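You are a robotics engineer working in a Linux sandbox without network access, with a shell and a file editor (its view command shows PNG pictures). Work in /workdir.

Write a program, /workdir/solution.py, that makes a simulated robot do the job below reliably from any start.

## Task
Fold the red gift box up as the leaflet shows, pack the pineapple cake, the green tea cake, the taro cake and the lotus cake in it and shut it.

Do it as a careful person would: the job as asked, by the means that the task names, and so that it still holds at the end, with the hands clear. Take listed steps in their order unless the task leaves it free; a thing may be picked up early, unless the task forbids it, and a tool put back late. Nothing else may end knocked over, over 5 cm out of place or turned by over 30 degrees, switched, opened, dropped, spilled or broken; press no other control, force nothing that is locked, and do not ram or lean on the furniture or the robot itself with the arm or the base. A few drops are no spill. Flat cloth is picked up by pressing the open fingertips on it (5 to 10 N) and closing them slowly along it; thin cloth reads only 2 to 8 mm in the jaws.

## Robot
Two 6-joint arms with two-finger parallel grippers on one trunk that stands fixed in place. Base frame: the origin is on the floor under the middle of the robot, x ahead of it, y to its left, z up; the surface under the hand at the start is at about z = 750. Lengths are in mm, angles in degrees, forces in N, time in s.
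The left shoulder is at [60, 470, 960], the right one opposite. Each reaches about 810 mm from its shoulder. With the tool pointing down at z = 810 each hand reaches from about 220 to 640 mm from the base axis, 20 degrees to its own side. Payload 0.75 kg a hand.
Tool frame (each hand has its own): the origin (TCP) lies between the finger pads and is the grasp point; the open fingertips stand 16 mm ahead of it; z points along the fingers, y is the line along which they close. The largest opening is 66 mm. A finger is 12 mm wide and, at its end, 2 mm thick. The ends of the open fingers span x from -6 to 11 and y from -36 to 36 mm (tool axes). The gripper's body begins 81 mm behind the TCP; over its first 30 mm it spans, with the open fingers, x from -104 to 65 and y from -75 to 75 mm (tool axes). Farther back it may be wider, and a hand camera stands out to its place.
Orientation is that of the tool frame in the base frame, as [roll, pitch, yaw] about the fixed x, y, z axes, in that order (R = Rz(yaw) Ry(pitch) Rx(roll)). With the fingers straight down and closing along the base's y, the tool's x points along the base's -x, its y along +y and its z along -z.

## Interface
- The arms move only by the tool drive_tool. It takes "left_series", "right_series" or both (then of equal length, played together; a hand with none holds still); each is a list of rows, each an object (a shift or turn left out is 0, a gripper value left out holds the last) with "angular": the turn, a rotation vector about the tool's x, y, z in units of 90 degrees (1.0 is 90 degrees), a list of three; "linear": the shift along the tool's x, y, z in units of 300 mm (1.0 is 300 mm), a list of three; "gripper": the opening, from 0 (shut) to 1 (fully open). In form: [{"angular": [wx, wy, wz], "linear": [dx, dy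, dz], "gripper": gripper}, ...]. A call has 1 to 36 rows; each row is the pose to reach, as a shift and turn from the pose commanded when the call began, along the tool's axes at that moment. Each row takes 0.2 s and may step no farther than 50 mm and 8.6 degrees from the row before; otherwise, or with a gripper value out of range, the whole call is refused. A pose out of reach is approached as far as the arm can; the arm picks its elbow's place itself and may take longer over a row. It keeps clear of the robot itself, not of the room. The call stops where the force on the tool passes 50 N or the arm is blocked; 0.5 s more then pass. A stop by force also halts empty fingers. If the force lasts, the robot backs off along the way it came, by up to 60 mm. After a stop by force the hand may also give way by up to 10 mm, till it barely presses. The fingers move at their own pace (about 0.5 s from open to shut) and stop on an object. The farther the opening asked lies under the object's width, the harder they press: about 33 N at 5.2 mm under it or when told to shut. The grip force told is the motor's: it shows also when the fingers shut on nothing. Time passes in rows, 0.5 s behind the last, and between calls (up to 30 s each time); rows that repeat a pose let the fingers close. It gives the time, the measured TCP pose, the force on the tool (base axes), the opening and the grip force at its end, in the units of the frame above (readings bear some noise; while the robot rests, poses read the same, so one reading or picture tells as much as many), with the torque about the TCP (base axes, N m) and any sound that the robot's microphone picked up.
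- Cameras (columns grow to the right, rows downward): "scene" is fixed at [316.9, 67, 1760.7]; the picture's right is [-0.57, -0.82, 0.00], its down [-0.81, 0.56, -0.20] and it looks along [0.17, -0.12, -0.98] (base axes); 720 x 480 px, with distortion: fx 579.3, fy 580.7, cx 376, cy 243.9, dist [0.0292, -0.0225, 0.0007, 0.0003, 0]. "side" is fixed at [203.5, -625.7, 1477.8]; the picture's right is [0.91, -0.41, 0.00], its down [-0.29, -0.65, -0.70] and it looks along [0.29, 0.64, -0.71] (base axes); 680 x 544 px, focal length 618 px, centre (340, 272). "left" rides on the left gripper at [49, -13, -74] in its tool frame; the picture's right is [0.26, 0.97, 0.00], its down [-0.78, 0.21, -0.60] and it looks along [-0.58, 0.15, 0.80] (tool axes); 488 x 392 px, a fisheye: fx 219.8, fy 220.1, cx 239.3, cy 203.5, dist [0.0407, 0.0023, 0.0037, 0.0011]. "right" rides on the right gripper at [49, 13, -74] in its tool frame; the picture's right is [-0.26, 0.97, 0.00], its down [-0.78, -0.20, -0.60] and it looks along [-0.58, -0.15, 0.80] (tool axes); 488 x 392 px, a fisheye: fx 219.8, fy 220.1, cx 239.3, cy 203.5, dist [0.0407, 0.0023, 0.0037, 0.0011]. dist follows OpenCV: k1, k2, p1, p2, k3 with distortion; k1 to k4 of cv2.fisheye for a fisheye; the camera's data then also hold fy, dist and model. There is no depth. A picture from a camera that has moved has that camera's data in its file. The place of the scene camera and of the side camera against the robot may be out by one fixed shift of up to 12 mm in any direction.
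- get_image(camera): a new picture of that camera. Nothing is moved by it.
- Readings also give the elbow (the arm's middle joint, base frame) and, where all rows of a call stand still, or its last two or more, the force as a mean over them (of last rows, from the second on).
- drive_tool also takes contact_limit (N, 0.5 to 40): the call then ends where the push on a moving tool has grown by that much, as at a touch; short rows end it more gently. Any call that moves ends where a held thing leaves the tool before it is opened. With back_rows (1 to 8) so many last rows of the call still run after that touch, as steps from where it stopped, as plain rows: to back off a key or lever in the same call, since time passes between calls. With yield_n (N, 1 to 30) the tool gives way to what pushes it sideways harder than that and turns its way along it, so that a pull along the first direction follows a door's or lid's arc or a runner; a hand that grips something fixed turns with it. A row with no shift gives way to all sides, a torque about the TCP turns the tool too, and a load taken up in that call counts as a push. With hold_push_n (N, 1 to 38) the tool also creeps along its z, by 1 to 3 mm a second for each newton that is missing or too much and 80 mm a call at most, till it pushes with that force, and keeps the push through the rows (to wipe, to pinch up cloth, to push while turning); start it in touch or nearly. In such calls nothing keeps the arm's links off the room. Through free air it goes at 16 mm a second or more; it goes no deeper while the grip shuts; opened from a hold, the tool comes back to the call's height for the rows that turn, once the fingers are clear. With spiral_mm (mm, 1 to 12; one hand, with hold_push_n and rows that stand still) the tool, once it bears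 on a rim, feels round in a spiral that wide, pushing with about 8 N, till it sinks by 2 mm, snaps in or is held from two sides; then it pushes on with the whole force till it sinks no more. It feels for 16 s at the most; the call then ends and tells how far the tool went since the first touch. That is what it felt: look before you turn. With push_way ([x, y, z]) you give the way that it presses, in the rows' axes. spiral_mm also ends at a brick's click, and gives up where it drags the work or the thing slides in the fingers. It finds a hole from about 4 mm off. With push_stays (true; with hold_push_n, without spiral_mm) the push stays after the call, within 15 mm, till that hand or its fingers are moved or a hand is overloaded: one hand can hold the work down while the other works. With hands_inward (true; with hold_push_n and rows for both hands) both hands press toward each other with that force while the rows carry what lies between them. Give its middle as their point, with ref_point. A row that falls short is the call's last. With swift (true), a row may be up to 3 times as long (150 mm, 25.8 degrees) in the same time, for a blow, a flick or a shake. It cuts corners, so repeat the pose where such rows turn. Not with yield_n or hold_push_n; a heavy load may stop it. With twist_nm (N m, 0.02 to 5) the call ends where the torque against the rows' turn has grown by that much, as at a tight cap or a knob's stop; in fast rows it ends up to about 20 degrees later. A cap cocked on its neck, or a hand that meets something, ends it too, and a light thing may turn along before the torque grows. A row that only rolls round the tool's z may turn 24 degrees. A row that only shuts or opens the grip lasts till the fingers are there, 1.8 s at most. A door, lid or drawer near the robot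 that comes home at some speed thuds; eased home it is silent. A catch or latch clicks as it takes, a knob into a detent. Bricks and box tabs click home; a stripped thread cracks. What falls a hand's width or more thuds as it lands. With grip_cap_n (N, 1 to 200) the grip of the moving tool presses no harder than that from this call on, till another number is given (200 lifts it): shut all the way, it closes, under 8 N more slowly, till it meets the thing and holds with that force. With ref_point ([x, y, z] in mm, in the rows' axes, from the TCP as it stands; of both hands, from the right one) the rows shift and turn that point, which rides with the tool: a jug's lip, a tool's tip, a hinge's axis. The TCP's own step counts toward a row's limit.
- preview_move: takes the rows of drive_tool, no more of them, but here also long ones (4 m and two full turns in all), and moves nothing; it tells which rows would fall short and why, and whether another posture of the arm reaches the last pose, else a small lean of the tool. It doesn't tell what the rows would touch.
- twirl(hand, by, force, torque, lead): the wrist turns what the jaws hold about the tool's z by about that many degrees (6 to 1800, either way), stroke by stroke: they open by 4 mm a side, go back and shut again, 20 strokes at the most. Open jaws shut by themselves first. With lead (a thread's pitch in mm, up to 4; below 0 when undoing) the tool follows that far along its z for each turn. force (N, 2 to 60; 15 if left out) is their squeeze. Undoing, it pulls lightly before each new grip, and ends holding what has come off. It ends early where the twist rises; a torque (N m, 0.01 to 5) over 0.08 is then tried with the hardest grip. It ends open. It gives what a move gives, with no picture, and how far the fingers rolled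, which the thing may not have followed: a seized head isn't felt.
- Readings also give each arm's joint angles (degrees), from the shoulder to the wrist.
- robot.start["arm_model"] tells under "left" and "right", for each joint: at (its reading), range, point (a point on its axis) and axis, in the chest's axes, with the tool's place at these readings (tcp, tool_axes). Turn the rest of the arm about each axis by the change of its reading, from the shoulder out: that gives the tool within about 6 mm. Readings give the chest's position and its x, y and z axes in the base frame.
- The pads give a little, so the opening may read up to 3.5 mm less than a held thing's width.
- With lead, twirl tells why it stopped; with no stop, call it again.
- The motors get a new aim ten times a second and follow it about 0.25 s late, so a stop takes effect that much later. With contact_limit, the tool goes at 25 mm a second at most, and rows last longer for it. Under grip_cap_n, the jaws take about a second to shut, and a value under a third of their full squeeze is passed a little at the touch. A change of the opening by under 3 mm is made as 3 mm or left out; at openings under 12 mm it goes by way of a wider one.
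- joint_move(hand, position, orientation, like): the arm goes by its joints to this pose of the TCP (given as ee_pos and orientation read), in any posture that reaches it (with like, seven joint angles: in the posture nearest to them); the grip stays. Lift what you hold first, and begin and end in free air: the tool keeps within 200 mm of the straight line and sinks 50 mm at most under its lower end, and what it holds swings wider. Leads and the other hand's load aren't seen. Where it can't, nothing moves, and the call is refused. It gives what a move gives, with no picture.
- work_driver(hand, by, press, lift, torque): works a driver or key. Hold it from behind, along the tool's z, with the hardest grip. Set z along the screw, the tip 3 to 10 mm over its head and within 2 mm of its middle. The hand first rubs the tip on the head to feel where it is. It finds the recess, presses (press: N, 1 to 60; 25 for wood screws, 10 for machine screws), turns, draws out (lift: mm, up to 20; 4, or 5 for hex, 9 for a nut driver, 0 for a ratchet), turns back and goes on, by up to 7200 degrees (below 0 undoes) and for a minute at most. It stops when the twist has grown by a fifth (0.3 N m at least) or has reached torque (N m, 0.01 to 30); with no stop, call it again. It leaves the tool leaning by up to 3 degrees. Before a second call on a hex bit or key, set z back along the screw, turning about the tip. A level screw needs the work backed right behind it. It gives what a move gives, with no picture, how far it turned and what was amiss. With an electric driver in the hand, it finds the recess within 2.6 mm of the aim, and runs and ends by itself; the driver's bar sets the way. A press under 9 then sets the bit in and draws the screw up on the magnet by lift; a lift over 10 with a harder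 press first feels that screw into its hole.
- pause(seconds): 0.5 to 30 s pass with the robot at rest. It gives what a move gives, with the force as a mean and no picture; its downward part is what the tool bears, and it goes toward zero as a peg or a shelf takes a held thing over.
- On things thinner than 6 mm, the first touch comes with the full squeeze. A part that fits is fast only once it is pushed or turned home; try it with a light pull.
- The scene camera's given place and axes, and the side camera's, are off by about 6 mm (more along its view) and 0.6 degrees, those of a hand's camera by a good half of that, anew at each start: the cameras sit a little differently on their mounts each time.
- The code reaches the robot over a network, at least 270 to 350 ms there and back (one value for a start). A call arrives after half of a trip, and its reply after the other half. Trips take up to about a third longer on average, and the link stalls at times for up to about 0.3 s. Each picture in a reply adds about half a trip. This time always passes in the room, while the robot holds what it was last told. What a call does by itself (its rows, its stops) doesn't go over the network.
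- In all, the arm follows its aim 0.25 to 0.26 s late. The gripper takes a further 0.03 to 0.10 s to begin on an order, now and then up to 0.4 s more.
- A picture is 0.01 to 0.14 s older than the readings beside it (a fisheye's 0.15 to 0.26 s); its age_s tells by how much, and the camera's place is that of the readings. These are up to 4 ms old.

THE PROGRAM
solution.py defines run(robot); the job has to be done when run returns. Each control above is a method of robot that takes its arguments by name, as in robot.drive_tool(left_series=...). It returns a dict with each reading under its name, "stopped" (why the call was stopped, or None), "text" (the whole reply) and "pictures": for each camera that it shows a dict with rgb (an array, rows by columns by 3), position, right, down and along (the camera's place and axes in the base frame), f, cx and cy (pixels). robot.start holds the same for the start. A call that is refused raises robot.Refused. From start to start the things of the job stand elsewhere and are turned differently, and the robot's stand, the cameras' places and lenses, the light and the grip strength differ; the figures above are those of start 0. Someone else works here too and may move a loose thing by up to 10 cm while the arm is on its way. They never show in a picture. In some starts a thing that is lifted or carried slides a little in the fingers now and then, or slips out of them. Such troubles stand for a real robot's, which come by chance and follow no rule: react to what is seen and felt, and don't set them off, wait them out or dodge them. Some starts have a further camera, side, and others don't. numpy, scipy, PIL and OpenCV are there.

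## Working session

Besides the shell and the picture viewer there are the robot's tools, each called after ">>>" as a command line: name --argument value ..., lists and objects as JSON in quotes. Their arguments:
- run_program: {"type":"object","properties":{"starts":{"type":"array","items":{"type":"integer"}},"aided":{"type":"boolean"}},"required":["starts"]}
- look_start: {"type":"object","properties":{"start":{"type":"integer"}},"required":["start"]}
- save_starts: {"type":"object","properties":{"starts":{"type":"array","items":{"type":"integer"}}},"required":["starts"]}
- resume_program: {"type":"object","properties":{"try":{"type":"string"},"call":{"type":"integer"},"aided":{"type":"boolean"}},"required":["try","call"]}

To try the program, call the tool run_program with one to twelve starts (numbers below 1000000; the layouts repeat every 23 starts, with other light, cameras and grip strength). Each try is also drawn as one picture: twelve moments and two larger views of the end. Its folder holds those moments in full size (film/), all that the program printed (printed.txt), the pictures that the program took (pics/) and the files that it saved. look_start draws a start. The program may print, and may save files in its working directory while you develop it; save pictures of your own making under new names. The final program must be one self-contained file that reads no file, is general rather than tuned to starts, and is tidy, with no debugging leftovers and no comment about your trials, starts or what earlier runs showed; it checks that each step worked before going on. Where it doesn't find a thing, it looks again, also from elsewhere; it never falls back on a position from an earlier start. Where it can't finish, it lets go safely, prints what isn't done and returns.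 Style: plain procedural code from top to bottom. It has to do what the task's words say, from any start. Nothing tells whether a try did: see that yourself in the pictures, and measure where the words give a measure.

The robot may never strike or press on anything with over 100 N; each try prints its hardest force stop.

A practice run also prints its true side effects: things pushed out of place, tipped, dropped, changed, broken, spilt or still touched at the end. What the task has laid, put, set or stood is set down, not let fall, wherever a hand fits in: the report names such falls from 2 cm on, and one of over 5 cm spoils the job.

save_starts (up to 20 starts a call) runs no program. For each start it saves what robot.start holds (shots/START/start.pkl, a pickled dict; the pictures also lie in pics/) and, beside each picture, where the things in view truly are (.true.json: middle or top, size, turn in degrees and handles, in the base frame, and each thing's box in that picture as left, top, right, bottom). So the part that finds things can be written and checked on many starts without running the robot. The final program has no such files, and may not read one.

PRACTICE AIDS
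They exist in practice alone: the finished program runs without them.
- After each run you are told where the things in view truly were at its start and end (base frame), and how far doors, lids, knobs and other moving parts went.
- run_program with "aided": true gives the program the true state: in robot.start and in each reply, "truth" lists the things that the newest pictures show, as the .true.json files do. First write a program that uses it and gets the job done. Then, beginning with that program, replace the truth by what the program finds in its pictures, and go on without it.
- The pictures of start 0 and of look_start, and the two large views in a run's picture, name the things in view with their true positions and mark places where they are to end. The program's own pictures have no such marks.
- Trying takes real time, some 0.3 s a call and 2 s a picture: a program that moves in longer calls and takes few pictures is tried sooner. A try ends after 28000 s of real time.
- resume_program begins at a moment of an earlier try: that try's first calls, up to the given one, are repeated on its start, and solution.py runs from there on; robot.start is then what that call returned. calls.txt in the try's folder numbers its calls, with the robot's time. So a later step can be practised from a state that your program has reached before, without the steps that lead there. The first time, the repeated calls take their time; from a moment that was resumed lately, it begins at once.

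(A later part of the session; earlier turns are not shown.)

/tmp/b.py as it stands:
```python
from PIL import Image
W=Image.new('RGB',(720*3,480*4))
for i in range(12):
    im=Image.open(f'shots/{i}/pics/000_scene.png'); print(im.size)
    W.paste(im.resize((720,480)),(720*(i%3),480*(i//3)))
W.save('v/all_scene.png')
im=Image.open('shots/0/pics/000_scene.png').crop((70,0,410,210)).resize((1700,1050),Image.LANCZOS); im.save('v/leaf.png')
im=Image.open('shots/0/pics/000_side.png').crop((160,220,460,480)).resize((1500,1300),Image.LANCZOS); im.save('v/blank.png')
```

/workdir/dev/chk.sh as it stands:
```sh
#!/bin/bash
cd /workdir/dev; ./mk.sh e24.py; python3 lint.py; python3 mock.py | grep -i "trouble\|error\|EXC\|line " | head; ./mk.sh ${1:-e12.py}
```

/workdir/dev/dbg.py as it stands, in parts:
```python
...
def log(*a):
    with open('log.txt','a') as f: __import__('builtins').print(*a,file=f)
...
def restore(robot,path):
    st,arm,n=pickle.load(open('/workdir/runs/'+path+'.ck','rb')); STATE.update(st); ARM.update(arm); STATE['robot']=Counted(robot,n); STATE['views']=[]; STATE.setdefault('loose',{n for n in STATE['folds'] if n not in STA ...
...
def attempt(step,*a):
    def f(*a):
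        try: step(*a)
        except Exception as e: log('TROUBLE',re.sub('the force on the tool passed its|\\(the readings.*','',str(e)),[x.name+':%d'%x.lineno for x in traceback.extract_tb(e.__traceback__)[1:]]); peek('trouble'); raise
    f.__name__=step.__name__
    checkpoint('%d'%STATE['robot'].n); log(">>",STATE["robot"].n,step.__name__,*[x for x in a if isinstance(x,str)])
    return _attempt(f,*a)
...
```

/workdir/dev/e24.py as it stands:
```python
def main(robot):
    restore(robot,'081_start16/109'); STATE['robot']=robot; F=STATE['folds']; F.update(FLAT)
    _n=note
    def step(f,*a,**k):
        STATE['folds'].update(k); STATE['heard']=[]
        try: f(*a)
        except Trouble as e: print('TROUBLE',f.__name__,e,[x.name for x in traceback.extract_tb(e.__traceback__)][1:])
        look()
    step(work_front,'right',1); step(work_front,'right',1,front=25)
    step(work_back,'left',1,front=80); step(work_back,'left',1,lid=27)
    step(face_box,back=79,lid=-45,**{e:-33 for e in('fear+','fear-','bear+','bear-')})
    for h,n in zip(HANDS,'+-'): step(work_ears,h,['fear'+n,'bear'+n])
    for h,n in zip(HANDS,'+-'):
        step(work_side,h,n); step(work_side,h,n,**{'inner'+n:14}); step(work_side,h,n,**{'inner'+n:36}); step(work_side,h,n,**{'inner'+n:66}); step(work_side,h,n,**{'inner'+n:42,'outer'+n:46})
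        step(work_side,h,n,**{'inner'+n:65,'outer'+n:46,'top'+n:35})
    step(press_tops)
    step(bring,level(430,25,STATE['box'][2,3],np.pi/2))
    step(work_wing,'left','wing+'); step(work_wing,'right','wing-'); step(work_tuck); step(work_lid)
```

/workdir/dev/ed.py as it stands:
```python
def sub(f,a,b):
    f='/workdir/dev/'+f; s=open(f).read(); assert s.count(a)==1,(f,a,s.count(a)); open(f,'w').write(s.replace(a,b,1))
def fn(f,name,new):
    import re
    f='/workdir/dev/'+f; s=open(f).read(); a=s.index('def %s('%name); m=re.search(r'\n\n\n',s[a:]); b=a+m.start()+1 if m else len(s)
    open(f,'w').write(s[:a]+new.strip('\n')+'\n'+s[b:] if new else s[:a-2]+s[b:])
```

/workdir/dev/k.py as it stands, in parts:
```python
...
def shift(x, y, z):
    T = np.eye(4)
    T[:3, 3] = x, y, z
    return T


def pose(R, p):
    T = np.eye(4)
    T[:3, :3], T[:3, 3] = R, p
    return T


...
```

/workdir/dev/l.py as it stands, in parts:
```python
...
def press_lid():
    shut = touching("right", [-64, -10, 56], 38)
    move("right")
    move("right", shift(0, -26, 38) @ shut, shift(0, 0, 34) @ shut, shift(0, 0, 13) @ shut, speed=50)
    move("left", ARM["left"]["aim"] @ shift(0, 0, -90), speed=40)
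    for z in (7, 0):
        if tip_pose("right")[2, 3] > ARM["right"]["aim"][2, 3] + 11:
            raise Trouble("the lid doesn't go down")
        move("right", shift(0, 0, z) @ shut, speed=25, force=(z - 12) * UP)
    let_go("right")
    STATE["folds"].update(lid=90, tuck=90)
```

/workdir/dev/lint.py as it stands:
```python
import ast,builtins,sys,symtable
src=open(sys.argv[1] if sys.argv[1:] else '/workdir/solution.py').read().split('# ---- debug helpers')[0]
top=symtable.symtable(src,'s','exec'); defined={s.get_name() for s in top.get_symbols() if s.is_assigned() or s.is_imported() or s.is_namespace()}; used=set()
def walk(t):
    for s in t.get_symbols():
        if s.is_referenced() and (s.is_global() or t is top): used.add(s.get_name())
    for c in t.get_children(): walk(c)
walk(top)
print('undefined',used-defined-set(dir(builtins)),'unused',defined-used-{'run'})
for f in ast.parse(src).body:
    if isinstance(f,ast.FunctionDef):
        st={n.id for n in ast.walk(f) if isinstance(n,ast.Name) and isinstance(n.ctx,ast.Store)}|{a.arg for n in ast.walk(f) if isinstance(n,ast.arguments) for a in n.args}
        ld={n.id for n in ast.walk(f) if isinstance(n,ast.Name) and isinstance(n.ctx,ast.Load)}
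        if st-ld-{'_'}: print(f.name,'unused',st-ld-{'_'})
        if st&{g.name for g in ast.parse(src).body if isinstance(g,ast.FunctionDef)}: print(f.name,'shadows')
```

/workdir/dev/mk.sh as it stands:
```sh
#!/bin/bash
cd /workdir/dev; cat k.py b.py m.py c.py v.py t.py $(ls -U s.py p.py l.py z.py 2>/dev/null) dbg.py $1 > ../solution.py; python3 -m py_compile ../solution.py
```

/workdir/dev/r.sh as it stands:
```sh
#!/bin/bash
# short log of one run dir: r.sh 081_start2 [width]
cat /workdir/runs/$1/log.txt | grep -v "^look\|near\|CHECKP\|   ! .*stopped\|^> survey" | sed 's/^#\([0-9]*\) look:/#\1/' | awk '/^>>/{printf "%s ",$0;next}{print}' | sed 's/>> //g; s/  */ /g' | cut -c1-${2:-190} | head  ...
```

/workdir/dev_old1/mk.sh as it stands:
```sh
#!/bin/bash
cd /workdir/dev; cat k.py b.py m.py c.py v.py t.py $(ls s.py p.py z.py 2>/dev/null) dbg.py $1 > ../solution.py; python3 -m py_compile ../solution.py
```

View /workdir/v/m.png

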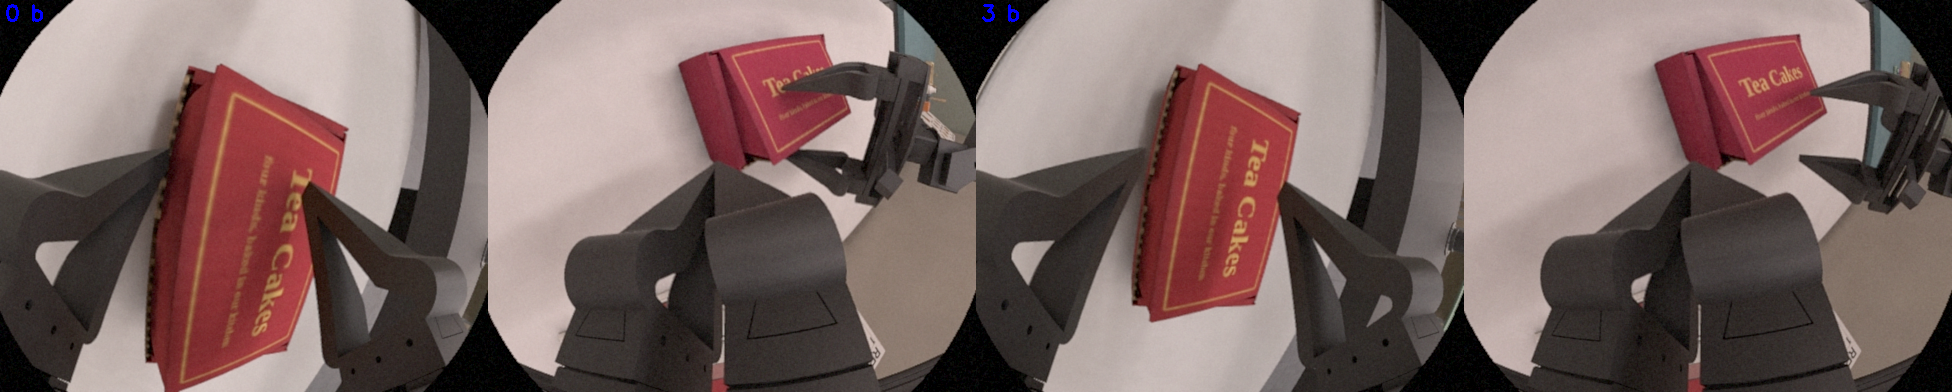

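```bash
cd /workdir/dev; python3 - <<'E'
from ed import *
sub('l.py','shift(0, 0, 34) @ shut, shift(0, 0, 13) @ shut, speed=50)','shift(0, 0, 34) @ shut, shift(0, 0, 23) @ shut, speed=50)')
sub('l.py','for z in (7, 0):','for z in (12, 6, 0):')
E
cat > e31.py <<'E'
def main(robot):
    restore(robot,'097_start8/650' if abs(robot.start['clock']-1322)<6 else '097_start11/626'); log(robot.start['clock'])
    attempt(shut_lid)
E
./mk.sh e31.py; sed -n 650p ../runs/097_start8/calls.txt; sed -n 626p ../runs/097_start11/calls.txt
```

```text
650 1321.7 s get_image
626 1330.6 s get_image
```

>>> resume_program --try "097_start8" --call 650 --aided true

```text
start 8: the program ran to its end; ended at 1369 s after 20 calls; force stops 0; side effects: none; picture: runs/108_start8/film.png
truly, at the start (base frame, mm): red gift box middle [376.0, -95.0, 750.0], turned -3.0 degrees; pineapple cake middle [340.0, 262.0, 760.0], turned 91.0 degrees; red gift box inside top [376.0, -91.0, 752.0], turned -3.0 degrees; green tea cake middle [547.0, 113.0, 760.0], turned 47.0 degrees; taro cake middle [385.0, -346.0, 760.0], turned -118.0 degrees; lotus cake middle [495.0, -254.0, 760.0], turned 103.0 degrees; red gift box lid middle [383.0, 64.0, 750.0], turned to -0.0 degrees (shut 90.0, open 0.0); red gift box left lid wing middle [287.0, 69.0, 750.0], turned to 0.0 degrees (shut 90.0, open 0.0); red gift box back wall middle [380.0, -15.0, 750.0], turned to -0.0 degrees (shut 90.0, open 0.0); red gift box tuck flap middle [386.0, 139.0, 750.0], turned to -0.0 degrees (shut 90.0, open 0.0); red gift box left back ear middle [271.0, -12.0, 750.0], turned to 0.0 degrees (shut 90.0, open 0.0); red gift box front wall middle [373.0, -176.0, 750.0], turned to 0.0 degrees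 (shut 90.0, open 0.0); red gift box right lid wing middle [479.0, 61.0, 750.0], turned to 0.0 degrees (shut 90.0, open 0.0); red gift box right front ear middle [481.0, -179.0, 750.0], turned to -0.0 degrees (shut 90.0, open 0.0); red gift box right back ear middle [488.0, -21.0, 750.0], turned to 0.0 degrees (shut 90.0, open 0.0); red gift box left front ear middle [264.0, -170.0, 750.0], turned to -0.0 degrees (shut 90.0, open 0.0)
truly, at the end (base frame, mm): red gift box right wall top middle [427.0, 114.0, 804.0], turned to 80.5 degrees (shut 90.0, open 0.0); red gift box left wall top middle [430.0, -56.0, 803.0], turned to 91.1 degrees (shut 90.0, open 0.0); red gift box right outer wall middle [427.0, 118.0, 777.0], turned to 89.5 degrees (shut 90.0, open 0.0); red gift box left outer wall middle [431.0, -59.0, 777.0], turned to 89.5 degrees (shut 90.0, open 0.0); red gift box right lid wing middle [426.0, 106.0, 782.0], turned to 88.8 degrees (shut 90.0, open 0.0); red gift box right inner wall middle [427.0, 110.0, 778.0], turned to 98.6 degrees (shut 90.0, open 0.0); red gift box left lid wing middle [430.0, -48.0, 782.0], turned to 88.8 degrees (shut 90.0, open 0.0); red gift box left inner wall middle [430.0, -52.0, 777.0], turned to 88.1 degrees (shut 90.0, open 0.0); red gift box lid middle [428.0, 29.0, 801.0], turned to 91.5 degrees (shut 90.0, open 0.0); red gift box back wall middle [375.0, 28.0, 777.0], turned to 91.0 degrees (shut 90.0, open 0.0); red gift box front wall middle [483.0, 30.0, 776.0], turned to 89.3 degrees (shut 90.0, open 0.0); leaflet middle [723.0, -156.0, 881.0], turned -107.0 degrees
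truly, parts that move: red gift box lid turns from 90 (shut) to 0 (open) degrees: -0 at the start, -28.5 to 91.5 on the way, 91.5 at the end; red gift box left lid wing turns from 90 (shut) to 0 (open) degrees: 0 at the start, 0 to 88.8 on the way, 88.8 at the end; red gift box back wall turns from 90 (shut) to 0 (open) degrees: -0 at the start, -0 to 91 on the way, 91 at the end; red gift box tuck flap turns from 90 (shut) to 0 (open) degrees: -0 at the start, -0 to 117.4 on the way, 88 at the end; red gift box left back ear turns from 90 (shut) to 0 (open) degrees: 0 at the start, 0 to 90.1 on the way, 89.5 at the end; red gift box front wall turns from 90 (shut) to 0 (open) degrees: 0 at the start, 0 to 89.5 on the way, 89.3 at the end; red gift box right lid wing turns from 90 (shut) to 0 (open) degrees: 0 at the start, 0 to 88.8 on the way, 88.8 at the end; red gift box right front ear turns from 90 (shut) to 0 (open) degrees: -0 at the start, -0 to -0 on the way, -0 at the end
```

```bash
cd /workdir/dev; ./r.sh 108_start8; ./chk.sh
```

```text
1322.7
650 shut_lid 650 work_lid #0 back=91 bear-=90 fear-=90 front=89 inner+=99 inner-=88 lid=92 outer+=90 outer-=90 top+=80 top-=91 wing+=89 wing-=89 | box 429 29 750 91 t0
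undefined set() unused set()
```

>>> run_program --starts '[17,4,7,14]' --aided true

```text
start 17: the program ran to its end; ended at 1297 s after 643 calls; force stops 0; side effects: none; picture: runs/109_start17/film.png
truly, at the start (base frame, mm): red gift box middle [398.0, -68.0, 746.0], turned -11.0 degrees; pineapple cake middle [503.0, 246.0, 756.0], turned 95.0 degrees; red gift box inside top [399.0, -64.0, 748.0], turned -11.0 degrees; green tea cake middle [463.0, 370.0, 756.0], turned -115.0 degrees; taro cake middle [356.0, -219.0, 756.0], turned -178.0 degrees; lotus cake middle [415.0, -295.0, 756.0], turned 73.0 degrees; red gift box front wall middle [384.0, -146.0, 746.0], turned to 0.0 degrees (shut 90.0, open 0.0); red gift box left front ear middle [277.0, -126.0, 746.0], turned to -0.0 degrees (shut 90.0, open 0.0); red gift box right front ear middle [490.0, -165.0, 746.0], turned to -0.0 degrees (shut 90.0, open 0.0); red gift box left outer wall middle [285.0, -47.0, 746.0], turned to -0.0 degrees (shut 90.0, open 0.0); red gift box right outer wall middle [511.0, -89.0, 746.0], turned to -0.0 degrees (shut 90.0, open 0.0); red gift box left wall top middle [256.0, -41.0, 746.0], turned to 0.0 degrees (shut 90.0, open 0.0); red gift box right wall top middle [541.0, -94.0, 746.0], turned to 0.0 degrees (shut 90.0, open 0.0); red gift box back wall middle [413.0, 12.0, 746.0], turned to -0.0 degrees (shut 90.0, open 0.0); red gift box left inner wall middle [227.0, -36.0, 746.0], turned to 0.0 degrees (shut 90.0, open 0.0); red gift box right inner wall middle [569.0, -99.0, 746.0], turned to 0.0 degrees (shut 90.0, open 0.0)
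truly, at the end (base frame, mm): red gift box right wall top middle [431.0, 107.0, 799.0], turned to 93.5 degrees (shut 90.0, open 0.0); red gift box left wall top middle [428.0, -63.0, 799.0], turned to 93.7 degrees (shut 90.0, open 0.0); red gift box right outer wall middle [431.0, 110.0, 773.0], turned to 89.5 degrees (shut 90.0, open 0.0); red gift box right lid wing middle [431.0, 99.0, 778.0], turned to 88.8 degrees (shut 90.0, open 0.0); red gift box right inner wall middle [431.0, 103.0, 773.0], turned to 85.7 degrees (shut 90.0, open 0.0); red gift box left outer wall middle [428.0, -67.0, 773.0], turned to 89.5 degrees (shut 90.0, open 0.0); red gift box left lid wing middle [427.0, -55.0, 778.0], turned to 88.8 degrees (shut 90.0, open 0.0); red gift box left inner wall middle [428.0, -59.0, 773.0], turned to 85.6 degrees (shut 90.0, open 0.0); red gift box lid middle [429.0, 22.0, 797.0], turned to 91.5 degrees (shut 90.0, open 0.0); red gift box back wall middle [376.0, 23.0, 773.0], turned to 91.1 degrees (shut 90.0, open 0.0); red gift box tuck flap middle [481.0, 21.0, 771.0], turned to 88.0 degrees (shut 90.0, open 0.0); red gift box front wall middle [484.0, 21.0, 772.0], turned to 89.3 degrees (shut 90.0, open 0.0); leaflet middle [775.0, 197.0, 877.0], turned -88.0 degrees
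truly, parts that move: red gift box front wall turns from 90 (shut) to 0 (open) degrees: 0 at the start, 0 to 159 on the way, 89.3 at the end; red gift box left front ear turns from 90 (shut) to 0 (open) degrees: -0 at the start, -71.3 to 154.8 on the way, 89.5 at the end; red gift box right front ear turns from 90 (shut) to 0 (open) degrees: -0 at the start, -71.3 to 154.4 on the way, 89.5 at the end; red gift box left outer wall turns from 90 (shut) to 0 (open) degrees: -0 at the start, -0.1 to 90.5 on the way, 89.5 at the end; red gift box right outer wall turns from 90 (shut) to 0 (open) degrees: -0 at the start, -0 to 90.5 on the way, 89.5 at the end; red gift box left wall top turns from 90 (shut) to 0 (open) degrees: 0 at the start, 0 to 95.1 on the way, 93.7 at the end; red gift box right wall top turns from 90 (shut) to 0 (open) degrees: 0 at the start, -2.5 to 95.1 on the way, 93.5 at the end; red gift box back wall turns from 90 (shut) to 0 (open) degrees: -0 at the start, -0 to 160.5 on the way, 91.1 at the end

start 4: the program ran to its end; ended at 1180 s after 568 calls; force stops 0; side effects: none; picture: runs/109_start4/film.png
truly, at the start (base frame, mm): red gift box middle [414.0, -7.0, 755.0], turned 16.0 degrees; pineapple cake middle [604.0, 150.0, 764.0], turned 23.0 degrees; red gift box inside top [413.0, -3.0, 756.0], turned 16.0 degrees; green tea cake middle [350.0, 337.0, 764.0], turned -51.0 degrees; taro cake middle [561.0, -367.0, 764.0], turned -66.0 degrees; lotus cake middle [405.0, -479.0, 764.0], turned 7.0 degrees; red gift box lid middle [369.0, 146.0, 755.0], turned to -0.0 degrees (shut 90.0, open 0.0); red gift box back wall middle [391.0, 70.0, 755.0], turned to -0.0 degrees (shut 90.0, open 0.0); red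 gift box left lid wing middle [276.0, 120.0, 755.0], turned to 0.0 degrees (shut 90.0, open 0.0); red gift box left back ear middle [287.0, 39.0, 755.0], turned to 0.0 degrees (shut 90.0, open 0.0); red gift box tuck flap middle [348.0, 218.0, 755.0], turned to -0.0 degrees (shut 90.0, open 0.0); red gift box left outer wall middle [303.0, -39.0, 755.0], turned to -0.0 degrees (shut 90.0, open 0.0); red gift box right lid wing middle [461.0, 174.0, 755.0], turned to 0.0 degrees (shut 90.0, open 0.0); red gift box right back ear middle [496.0, 99.0, 755.0], turned to 0.0 degrees (shut 90.0, open 0.0); red gift box left wall top middle [275.0, -48.0, 755.0], turned to 0.0 degrees (shut 90.0, open 0.0); red gift box left inner wall middle [246.0, -56.0, 755.0], turned to 0.0 degrees (shut 90.0, open 0.0)
truly, at the end (base frame, mm): red gift box right wall top middle [426.0, 115.0, 808.0], turned to 93.7 degrees (shut 90.0, open 0.0); red gift box left wall top middle [428.0, -56.0, 808.0], turned to 93.7 degrees (shut 90.0, open 0.0); red gift box right outer wall middle [426.0, 118.0, 781.0], turned to 89.5 degrees (shut 90.0, open 0.0); red gift box right lid wing middle [426.0, 107.0, 786.0], turned to 88.8 degrees (shut 90.0, open 0.0); red gift box left outer wall middle [428.0, -59.0, 781.0], turned to 89.5 degrees (shut 90.0, open 0.0); red gift box right inner wall middle [426.0, 111.0, 781.0], turned to 85.6 degrees (shut 90.0, open 0.0); red gift box left lid wing middle [428.0, -48.0, 786.0], turned to 88.8 degrees (shut 90.0, open 0.0); red gift box left inner wall middle [428.0, -52.0, 781.0], turned to 85.6 degrees (shut 90.0, open 0.0); red gift box lid middle [427.0, 29.0, 805.0], turned to 91.4 degrees (shut 90.0, open 0.0); red gift box back wall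 middle [374.0, 29.0, 781.0], turned to 91.1 degrees (shut 90.0, open 0.0); red gift box front wall middle [482.0, 30.0, 781.0], turned to 89.3 degrees (shut 90.0, open 0.0); leaflet middle [749.0, -11.0, 886.0], turned -95.0 degrees
truly, parts that move: red gift box lid turns from 90 (shut) to 0 (open) degrees: -0 at the start, -99.1 to 91.5 on the way, 91.4 at the end; red gift box back wall turns from 90 (shut) to 0 (open) degrees: -0 at the start, -0 to 160.3 on the way, 91.1 at the end; red gift box left lid wing turns from 90 (shut) to 0 (open) degrees: 0 at the start, 0 to 91.9 on the way, 88.8 at the end; red gift box left back ear turns from 90 (shut) to 0 (open) degrees: 0 at the start, -34.6 to 163.2 on the way, 89.5 at the end; red gift box tuck flap turns from 90 (shut) to 0 (open) degrees: -0 at the start, -1 to 117.3 on the way, 88.1 at the end; red gift box left outer wall turns from 90 (shut) to 0 (open) degrees: -0 at the start, -0 to 90.5 on the way, 89.5 at the end; red gift box right lid wing turns from 90 (shut) to 0 (open) degrees: 0 at the start, 0 to 93.4 on the way, 88.8 at the end; red gift box right back ear turns from 90 (shut) to 0 (open) degrees: 0 at the start, -72.6 to 163.7 on the way, 89.5 at the end

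start 7: the program ran to its end; ended at 1264 s after 611 calls; force stops 0; side effects: none; picture: runs/109_start7/film.png
truly, at the start (base frame, mm): red gift box middle [411.0, 58.0, 753.0], turned -169.0 degrees; pineapple cake middle [373.0, 391.0, 762.0], turned -165.0 degrees; red gift box inside top [411.0, 54.0, 754.0], turned -169.0 degrees; green tea cake middle [296.0, 235.0, 762.0], turned 136.0 degrees; taro cake middle [631.0, -230.0, 762.0], turned 41.0 degrees; lotus cake middle [378.0, -290.0, 762.0], turned -42.0 degrees; red gift box right lid wing middle [346.0, -118.0, 753.0], turned to 0.0 degrees (shut 90.0, open 0.0); red gift box right back ear middle [319.0, -40.0, 753.0], turned to 0.0 degrees (shut 90.0, open 0.0); red gift box lid middle [440.0, -99.0, 753.0], turned to -0.0 degrees (shut 90.0, open 0.0); red gift box back wall middle [425.0, -21.0, 753.0], turned to -0.0 degrees (shut 90.0, open 0.0); red gift box tuck flap middle [454.0, -173.0, 753.0], turned to -0.0 degrees (shut 90.0, open 0.0); red gift box right outer wall middle [297.0, 37.0, 753.0], turned to -0.0 degrees (shut 90.0, open 0.0); red gift box right wall top middle [268.0, 31.0, 753.0], turned to -0.0 degrees (shut 90.0, open 0.0); red gift box right inner wall middle [239.0, 26.0, 753.0], turned to -0.0 degrees (shut 90.0, open 0.0); red gift box right front ear middle [289.0, 116.0, 753.0], turned to -0.0 degrees (shut 90.0, open 0.0); red gift box left lid wing middle [535.0, -82.0, 753.0], turned to 0.0 degrees (shut 90.0, open 0.0)
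truly, at the end (base frame, mm): red gift box right wall top middle [425.0, 111.0, 805.0], turned to 93.4 degrees (shut 90.0, open 0.0); red gift box left wall top middle [423.0, -59.0, 805.0], turned to 92.8 degrees (shut 90.0, open 0.0); red gift box right outer wall middle [425.0, 115.0, 779.0], turned to 89.5 degrees (shut 90.0, open 0.0); red gift box right lid wing middle [424.0, 103.0, 784.0], turned to 88.8 degrees (shut 90.0, open 0.0); red gift box left outer wall middle [423.0, -63.0, 779.0], turned to 89.5 degrees (shut 90.0, open 0.0); red gift box left lid wing middle [423.0, -51.0, 784.0], turned to 88.8 degrees (shut 90.0, open 0.0); red gift box right inner wall middle [425.0, 107.0, 779.0], turned to 85.8 degrees (shut 90.0, open 0.0); red gift box left inner wall middle [423.0, -55.0, 779.0], turned to 86.5 degrees (shut 90.0, open 0.0); red gift box lid middle [423.0, 26.0, 803.0], turned to 91.5 degrees (shut 90.0, open 0.0); red gift box back wall middle [370.0, 27.0, 779.0], turned to 91.0 degrees (shut 90.0, open 0.0); red gift box front wall middle [478.0, 25.0, 779.0], turned to 89.4 degrees (shut 90.0, open 0.0)
truly, parts that move: red gift box right lid wing turns from 90 (shut) to 0 (open) degrees: 0 at the start, 0 to 95.3 on the way, 88.8 at the end; red gift box right back ear turns from 90 (shut) to 0 (open) degrees: 0 at the start, -34.6 to 160.7 on the way, 89.5 at the end; red gift box lid turns from 90 (shut) to 0 (open) degrees: -0 at the start, -98.1 to 91.5 on the way, 91.5 at the end; red gift box back wall turns from 90 (shut) to 0 (open) degrees: -0 at the start, -0 to 160.3 on the way, 91 at the end; red gift box tuck flap turns from 90 (shut) to 0 (open) degrees: -0 at the start, -1.9 to 117.4 on the way, 88 at the end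; red gift box right outer wall turns from 90 (shut) to 0 (open) degrees: -0 at the start, -0 to 90.6 on the way, 89.5 at the end; red gift box right wall top turns from 90 (shut) to 0 (open) degrees: -0 at the start, -2.6 to 95.1 on the way, 93.4 at the end; red gift box right inner wall turns from 90 (shut) to 0 (open) degrees: -0 at the start, -0 to 128.7 on the way, 85.8 at the end

start 14: the program ran to its end; ended at 1116 s after 545 calls; force stops 0; side effects: none; picture: runs/109_start14/film.png
truly, at the start (base frame, mm): red gift box middle [379.0, -52.0, 752.0], turned -49.0 degrees; pineapple cake middle [355.0, 192.0, 761.0], turned 87.0 degrees; red gift box inside top [382.0, -49.0, 753.0], turned -49.0 degrees; green tea cake middle [555.0, 318.0, 761.0], turned -67.0 degrees; taro cake middle [440.0, -352.0, 761.0], turned -4.0 degrees; lotus cake middle [358.0, -408.0, 761.0], turned 105.0 degrees; red gift box left back ear middle [369.0, 82.0, 752.0], turned to 0.0 degrees (shut 90.0, open 0.0); red gift box left outer wall middle [305.0, 36.0, 752.0], turned to -0.0 degrees (shut 90.0, open 0.0); red gift box left wall top middle [285.0, 59.0, 752.0], turned to 0.0 degrees (shut 90.0, open 0.0); red gift box left inner wall middle [266.0, 81.0, 752.0], turned to 0.0 degrees (shut 90.0, open 0.0); red gift box left lid wing middle [439.0, 126.0, 752.0], turned to 0.0 degrees (shut 90.0, open 0.0); red gift box right front ear middle [390.0, -185.0, 752.0], turned to -0.0 degrees (shut 90.0, open 0.0); red gift box back wall middle [441.0, 1.0, 752.0], turned to -0.0 degrees (shut 90.0, open 0.0); red gift box left front ear middle [249.0, -21.0, 752.0], turned to -0.0 degrees (shut 90.0, open 0.0); red gift box right inner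 wall middle [493.0, -184.0, 752.0], turned to 0.0 degrees (shut 90.0, open 0.0); red gift box right wall top middle [474.0, -162.0, 752.0], turned to 0.0 degrees (shut 90.0, open 0.0)
truly, at the end (base frame, mm): red gift box left wall top middle [419.0, -54.0, 805.0], turned to 93.3 degrees (shut 90.0, open 0.0); red gift box right wall top middle [414.0, 116.0, 805.0], turned to 93.1 degrees (shut 90.0, open 0.0); red gift box left outer wall middle [419.0, -57.0, 779.0], turned to 89.5 degrees (shut 90.0, open 0.0); red gift box left lid wing middle [418.0, -46.0, 783.0], turned to 88.8 degrees (shut 90.0, open 0.0); red gift box left inner wall middle [419.0, -50.0, 779.0], turned to 85.9 degrees (shut 90.0, open 0.0); red gift box right outer wall middle [414.0, 120.0, 779.0], turned to 89.5 degrees (shut 90.0, open 0.0); red gift box right lid wing middle [414.0, 109.0, 783.0], turned to 88.8 degrees (shut 90.0, open 0.0); red gift box right inner wall middle [415.0, 113.0, 779.0], turned to 86.2 degrees (shut 90.0, open 0.0); red gift box lid middle [416.0, 31.0, 803.0], turned to 91.4 degrees (shut 90.0, open 0.0); red gift box back wall middle [363.0, 30.0, 779.0], turned to 91.2 degrees (shut 90.0, open 0.0); red gift box front wall middle [471.0, 33.0, 778.0], turned to 89.3 degrees (shut 90.0, open 0.0); leaflet middle [777.0, 75.0, 883.0], turned -83.0 degrees
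truly, parts that move: red gift box left back ear turns from 90 (shut) to 0 (open) degrees: 0 at the start, -35.6 to 162.2 on the way, 89.5 at the end; red gift box left outer wall turns from 90 (shut) to 0 (open) degrees: -0 at the start, -0 to 90.5 on the way, 89.5 at the end; red gift box left wall top turns from 90 (shut) to 0 (open) degrees: 0 at the start, 0 to 95.1 on the way, 93.3 at the end; red gift box left inner wall turns from 90 (shut) to 0 (open) degrees: 0 at the start, 0 to 108.5 on the way, 85.9 at the end; red gift box left lid wing turns from 90 (shut) to 0 (open) degrees: 0 at the start, -0.1 to 93.8 on the way, 88.8 at the end; red gift box right front ear turns from 90 (shut) to 0 (open) degrees: -0 at the start, -56.3 to 155.7 on the way, 89.5 at the end; red gift box back wall turns from 90 (shut) to 0 (open) degrees: -0 at the start, -0 to 160.7 on the way, 91.2 at the end; red gift box left front ear turns from 90 (shut) to 0 (open) degrees: -0 at the start, -56.3 to 155.1 on the way, 89.5 at the end
```

```bash
cd /workdir/dev; cat > t.sh <<'E'
#!/bin/bash
# troubles and outcome of every start of a run: t.sh 109
for d in /workdir/runs/$1_*; do echo "== ${d##*/} sides $(grep -c '^>> [0-9]* work_side' $d/log.txt) lids $(grep -c '^>> [0-9]* work_lid' $d/log.txt) steps $(grep -c '^>> [0-9]' $d/log.txt) $(grep '^>> w' $d/log.txt | tr -d '>\n')"; grep "TROUBLE\|^The box\|^Not\|Error\|crack\|thud" $d/log.txt | sed "s/; the commanded pose[^[]*/ /; s/, 'send:[0-9]*'//g; s/, 'move:[0-9]*'//g" | cut -c1-170; done
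E
chmod +x t.sh; ./t.sh 109
```

```text
== 109_start14 sides 6 lids 1 steps 36  w 8.0 w 8.4
TROUBLE stopped in row 5 (left hand): the held thing left the tool ['pack:1396', 'pick:1355']
The box is folded, packed and shut.
== 109_start17 sides 7 lids 1 steps 39  w 8.1 w 8.4
TROUBLE the taro cake isn't in the fingers ['park:1369', 'pick:1357']
The box is folded, packed and shut.
== 109_start4 sides 6 lids 1 steps 37  w 8.2 w 8.5
The box is folded, packed and shut.
== 109_start7 sides 6 lids 1 steps 36  w 9.1 w 8.0
The box is folded, packed and shut.
```

```bash
cd /workdir/dev && ./chk.sh && wc -l *.py | tail -50 && wc ../solution.py
```

```text
undefined set() unused set()
     5 e13.py
     7 e14.py
    25 e15.py
    24 e16.py
    21 e17.py
    15 e18.py
    12 e19.py
    19 e2.py
     8 e20.py
     4 e21.py
     5 e22.py
     5 e23.py
    18 e24.py
    10 e25.py
    17 e26.py
     7 e27.py
    21 e28.py
    12 e29.py
    23 e3.py
    12 e30.py
     3 e31.py
    13 e32.py
    16 e4.py
    19 e5.py
    23 e6.py
    17 e7.py
     7 e8.py
    11 e9.py
     6 ed.py
    43 geo.py
   119 k.py
   115 l.py
    57 l_v1.py
    85 l_v2.py
    15 lint.py
   202 m.py
    42 mock.py
    14 mont.py
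   214 p.py
   211 p_v1.py
   345 s.py
   249 s_v1.py
   306 s_v2.py
   259 s_y3.py
    12 sd.py
   167 t.py
   104 t_v1.py
   104 v.py
   225 z.py
  4146 total
 1856 11465 86603 ../solution.py
```

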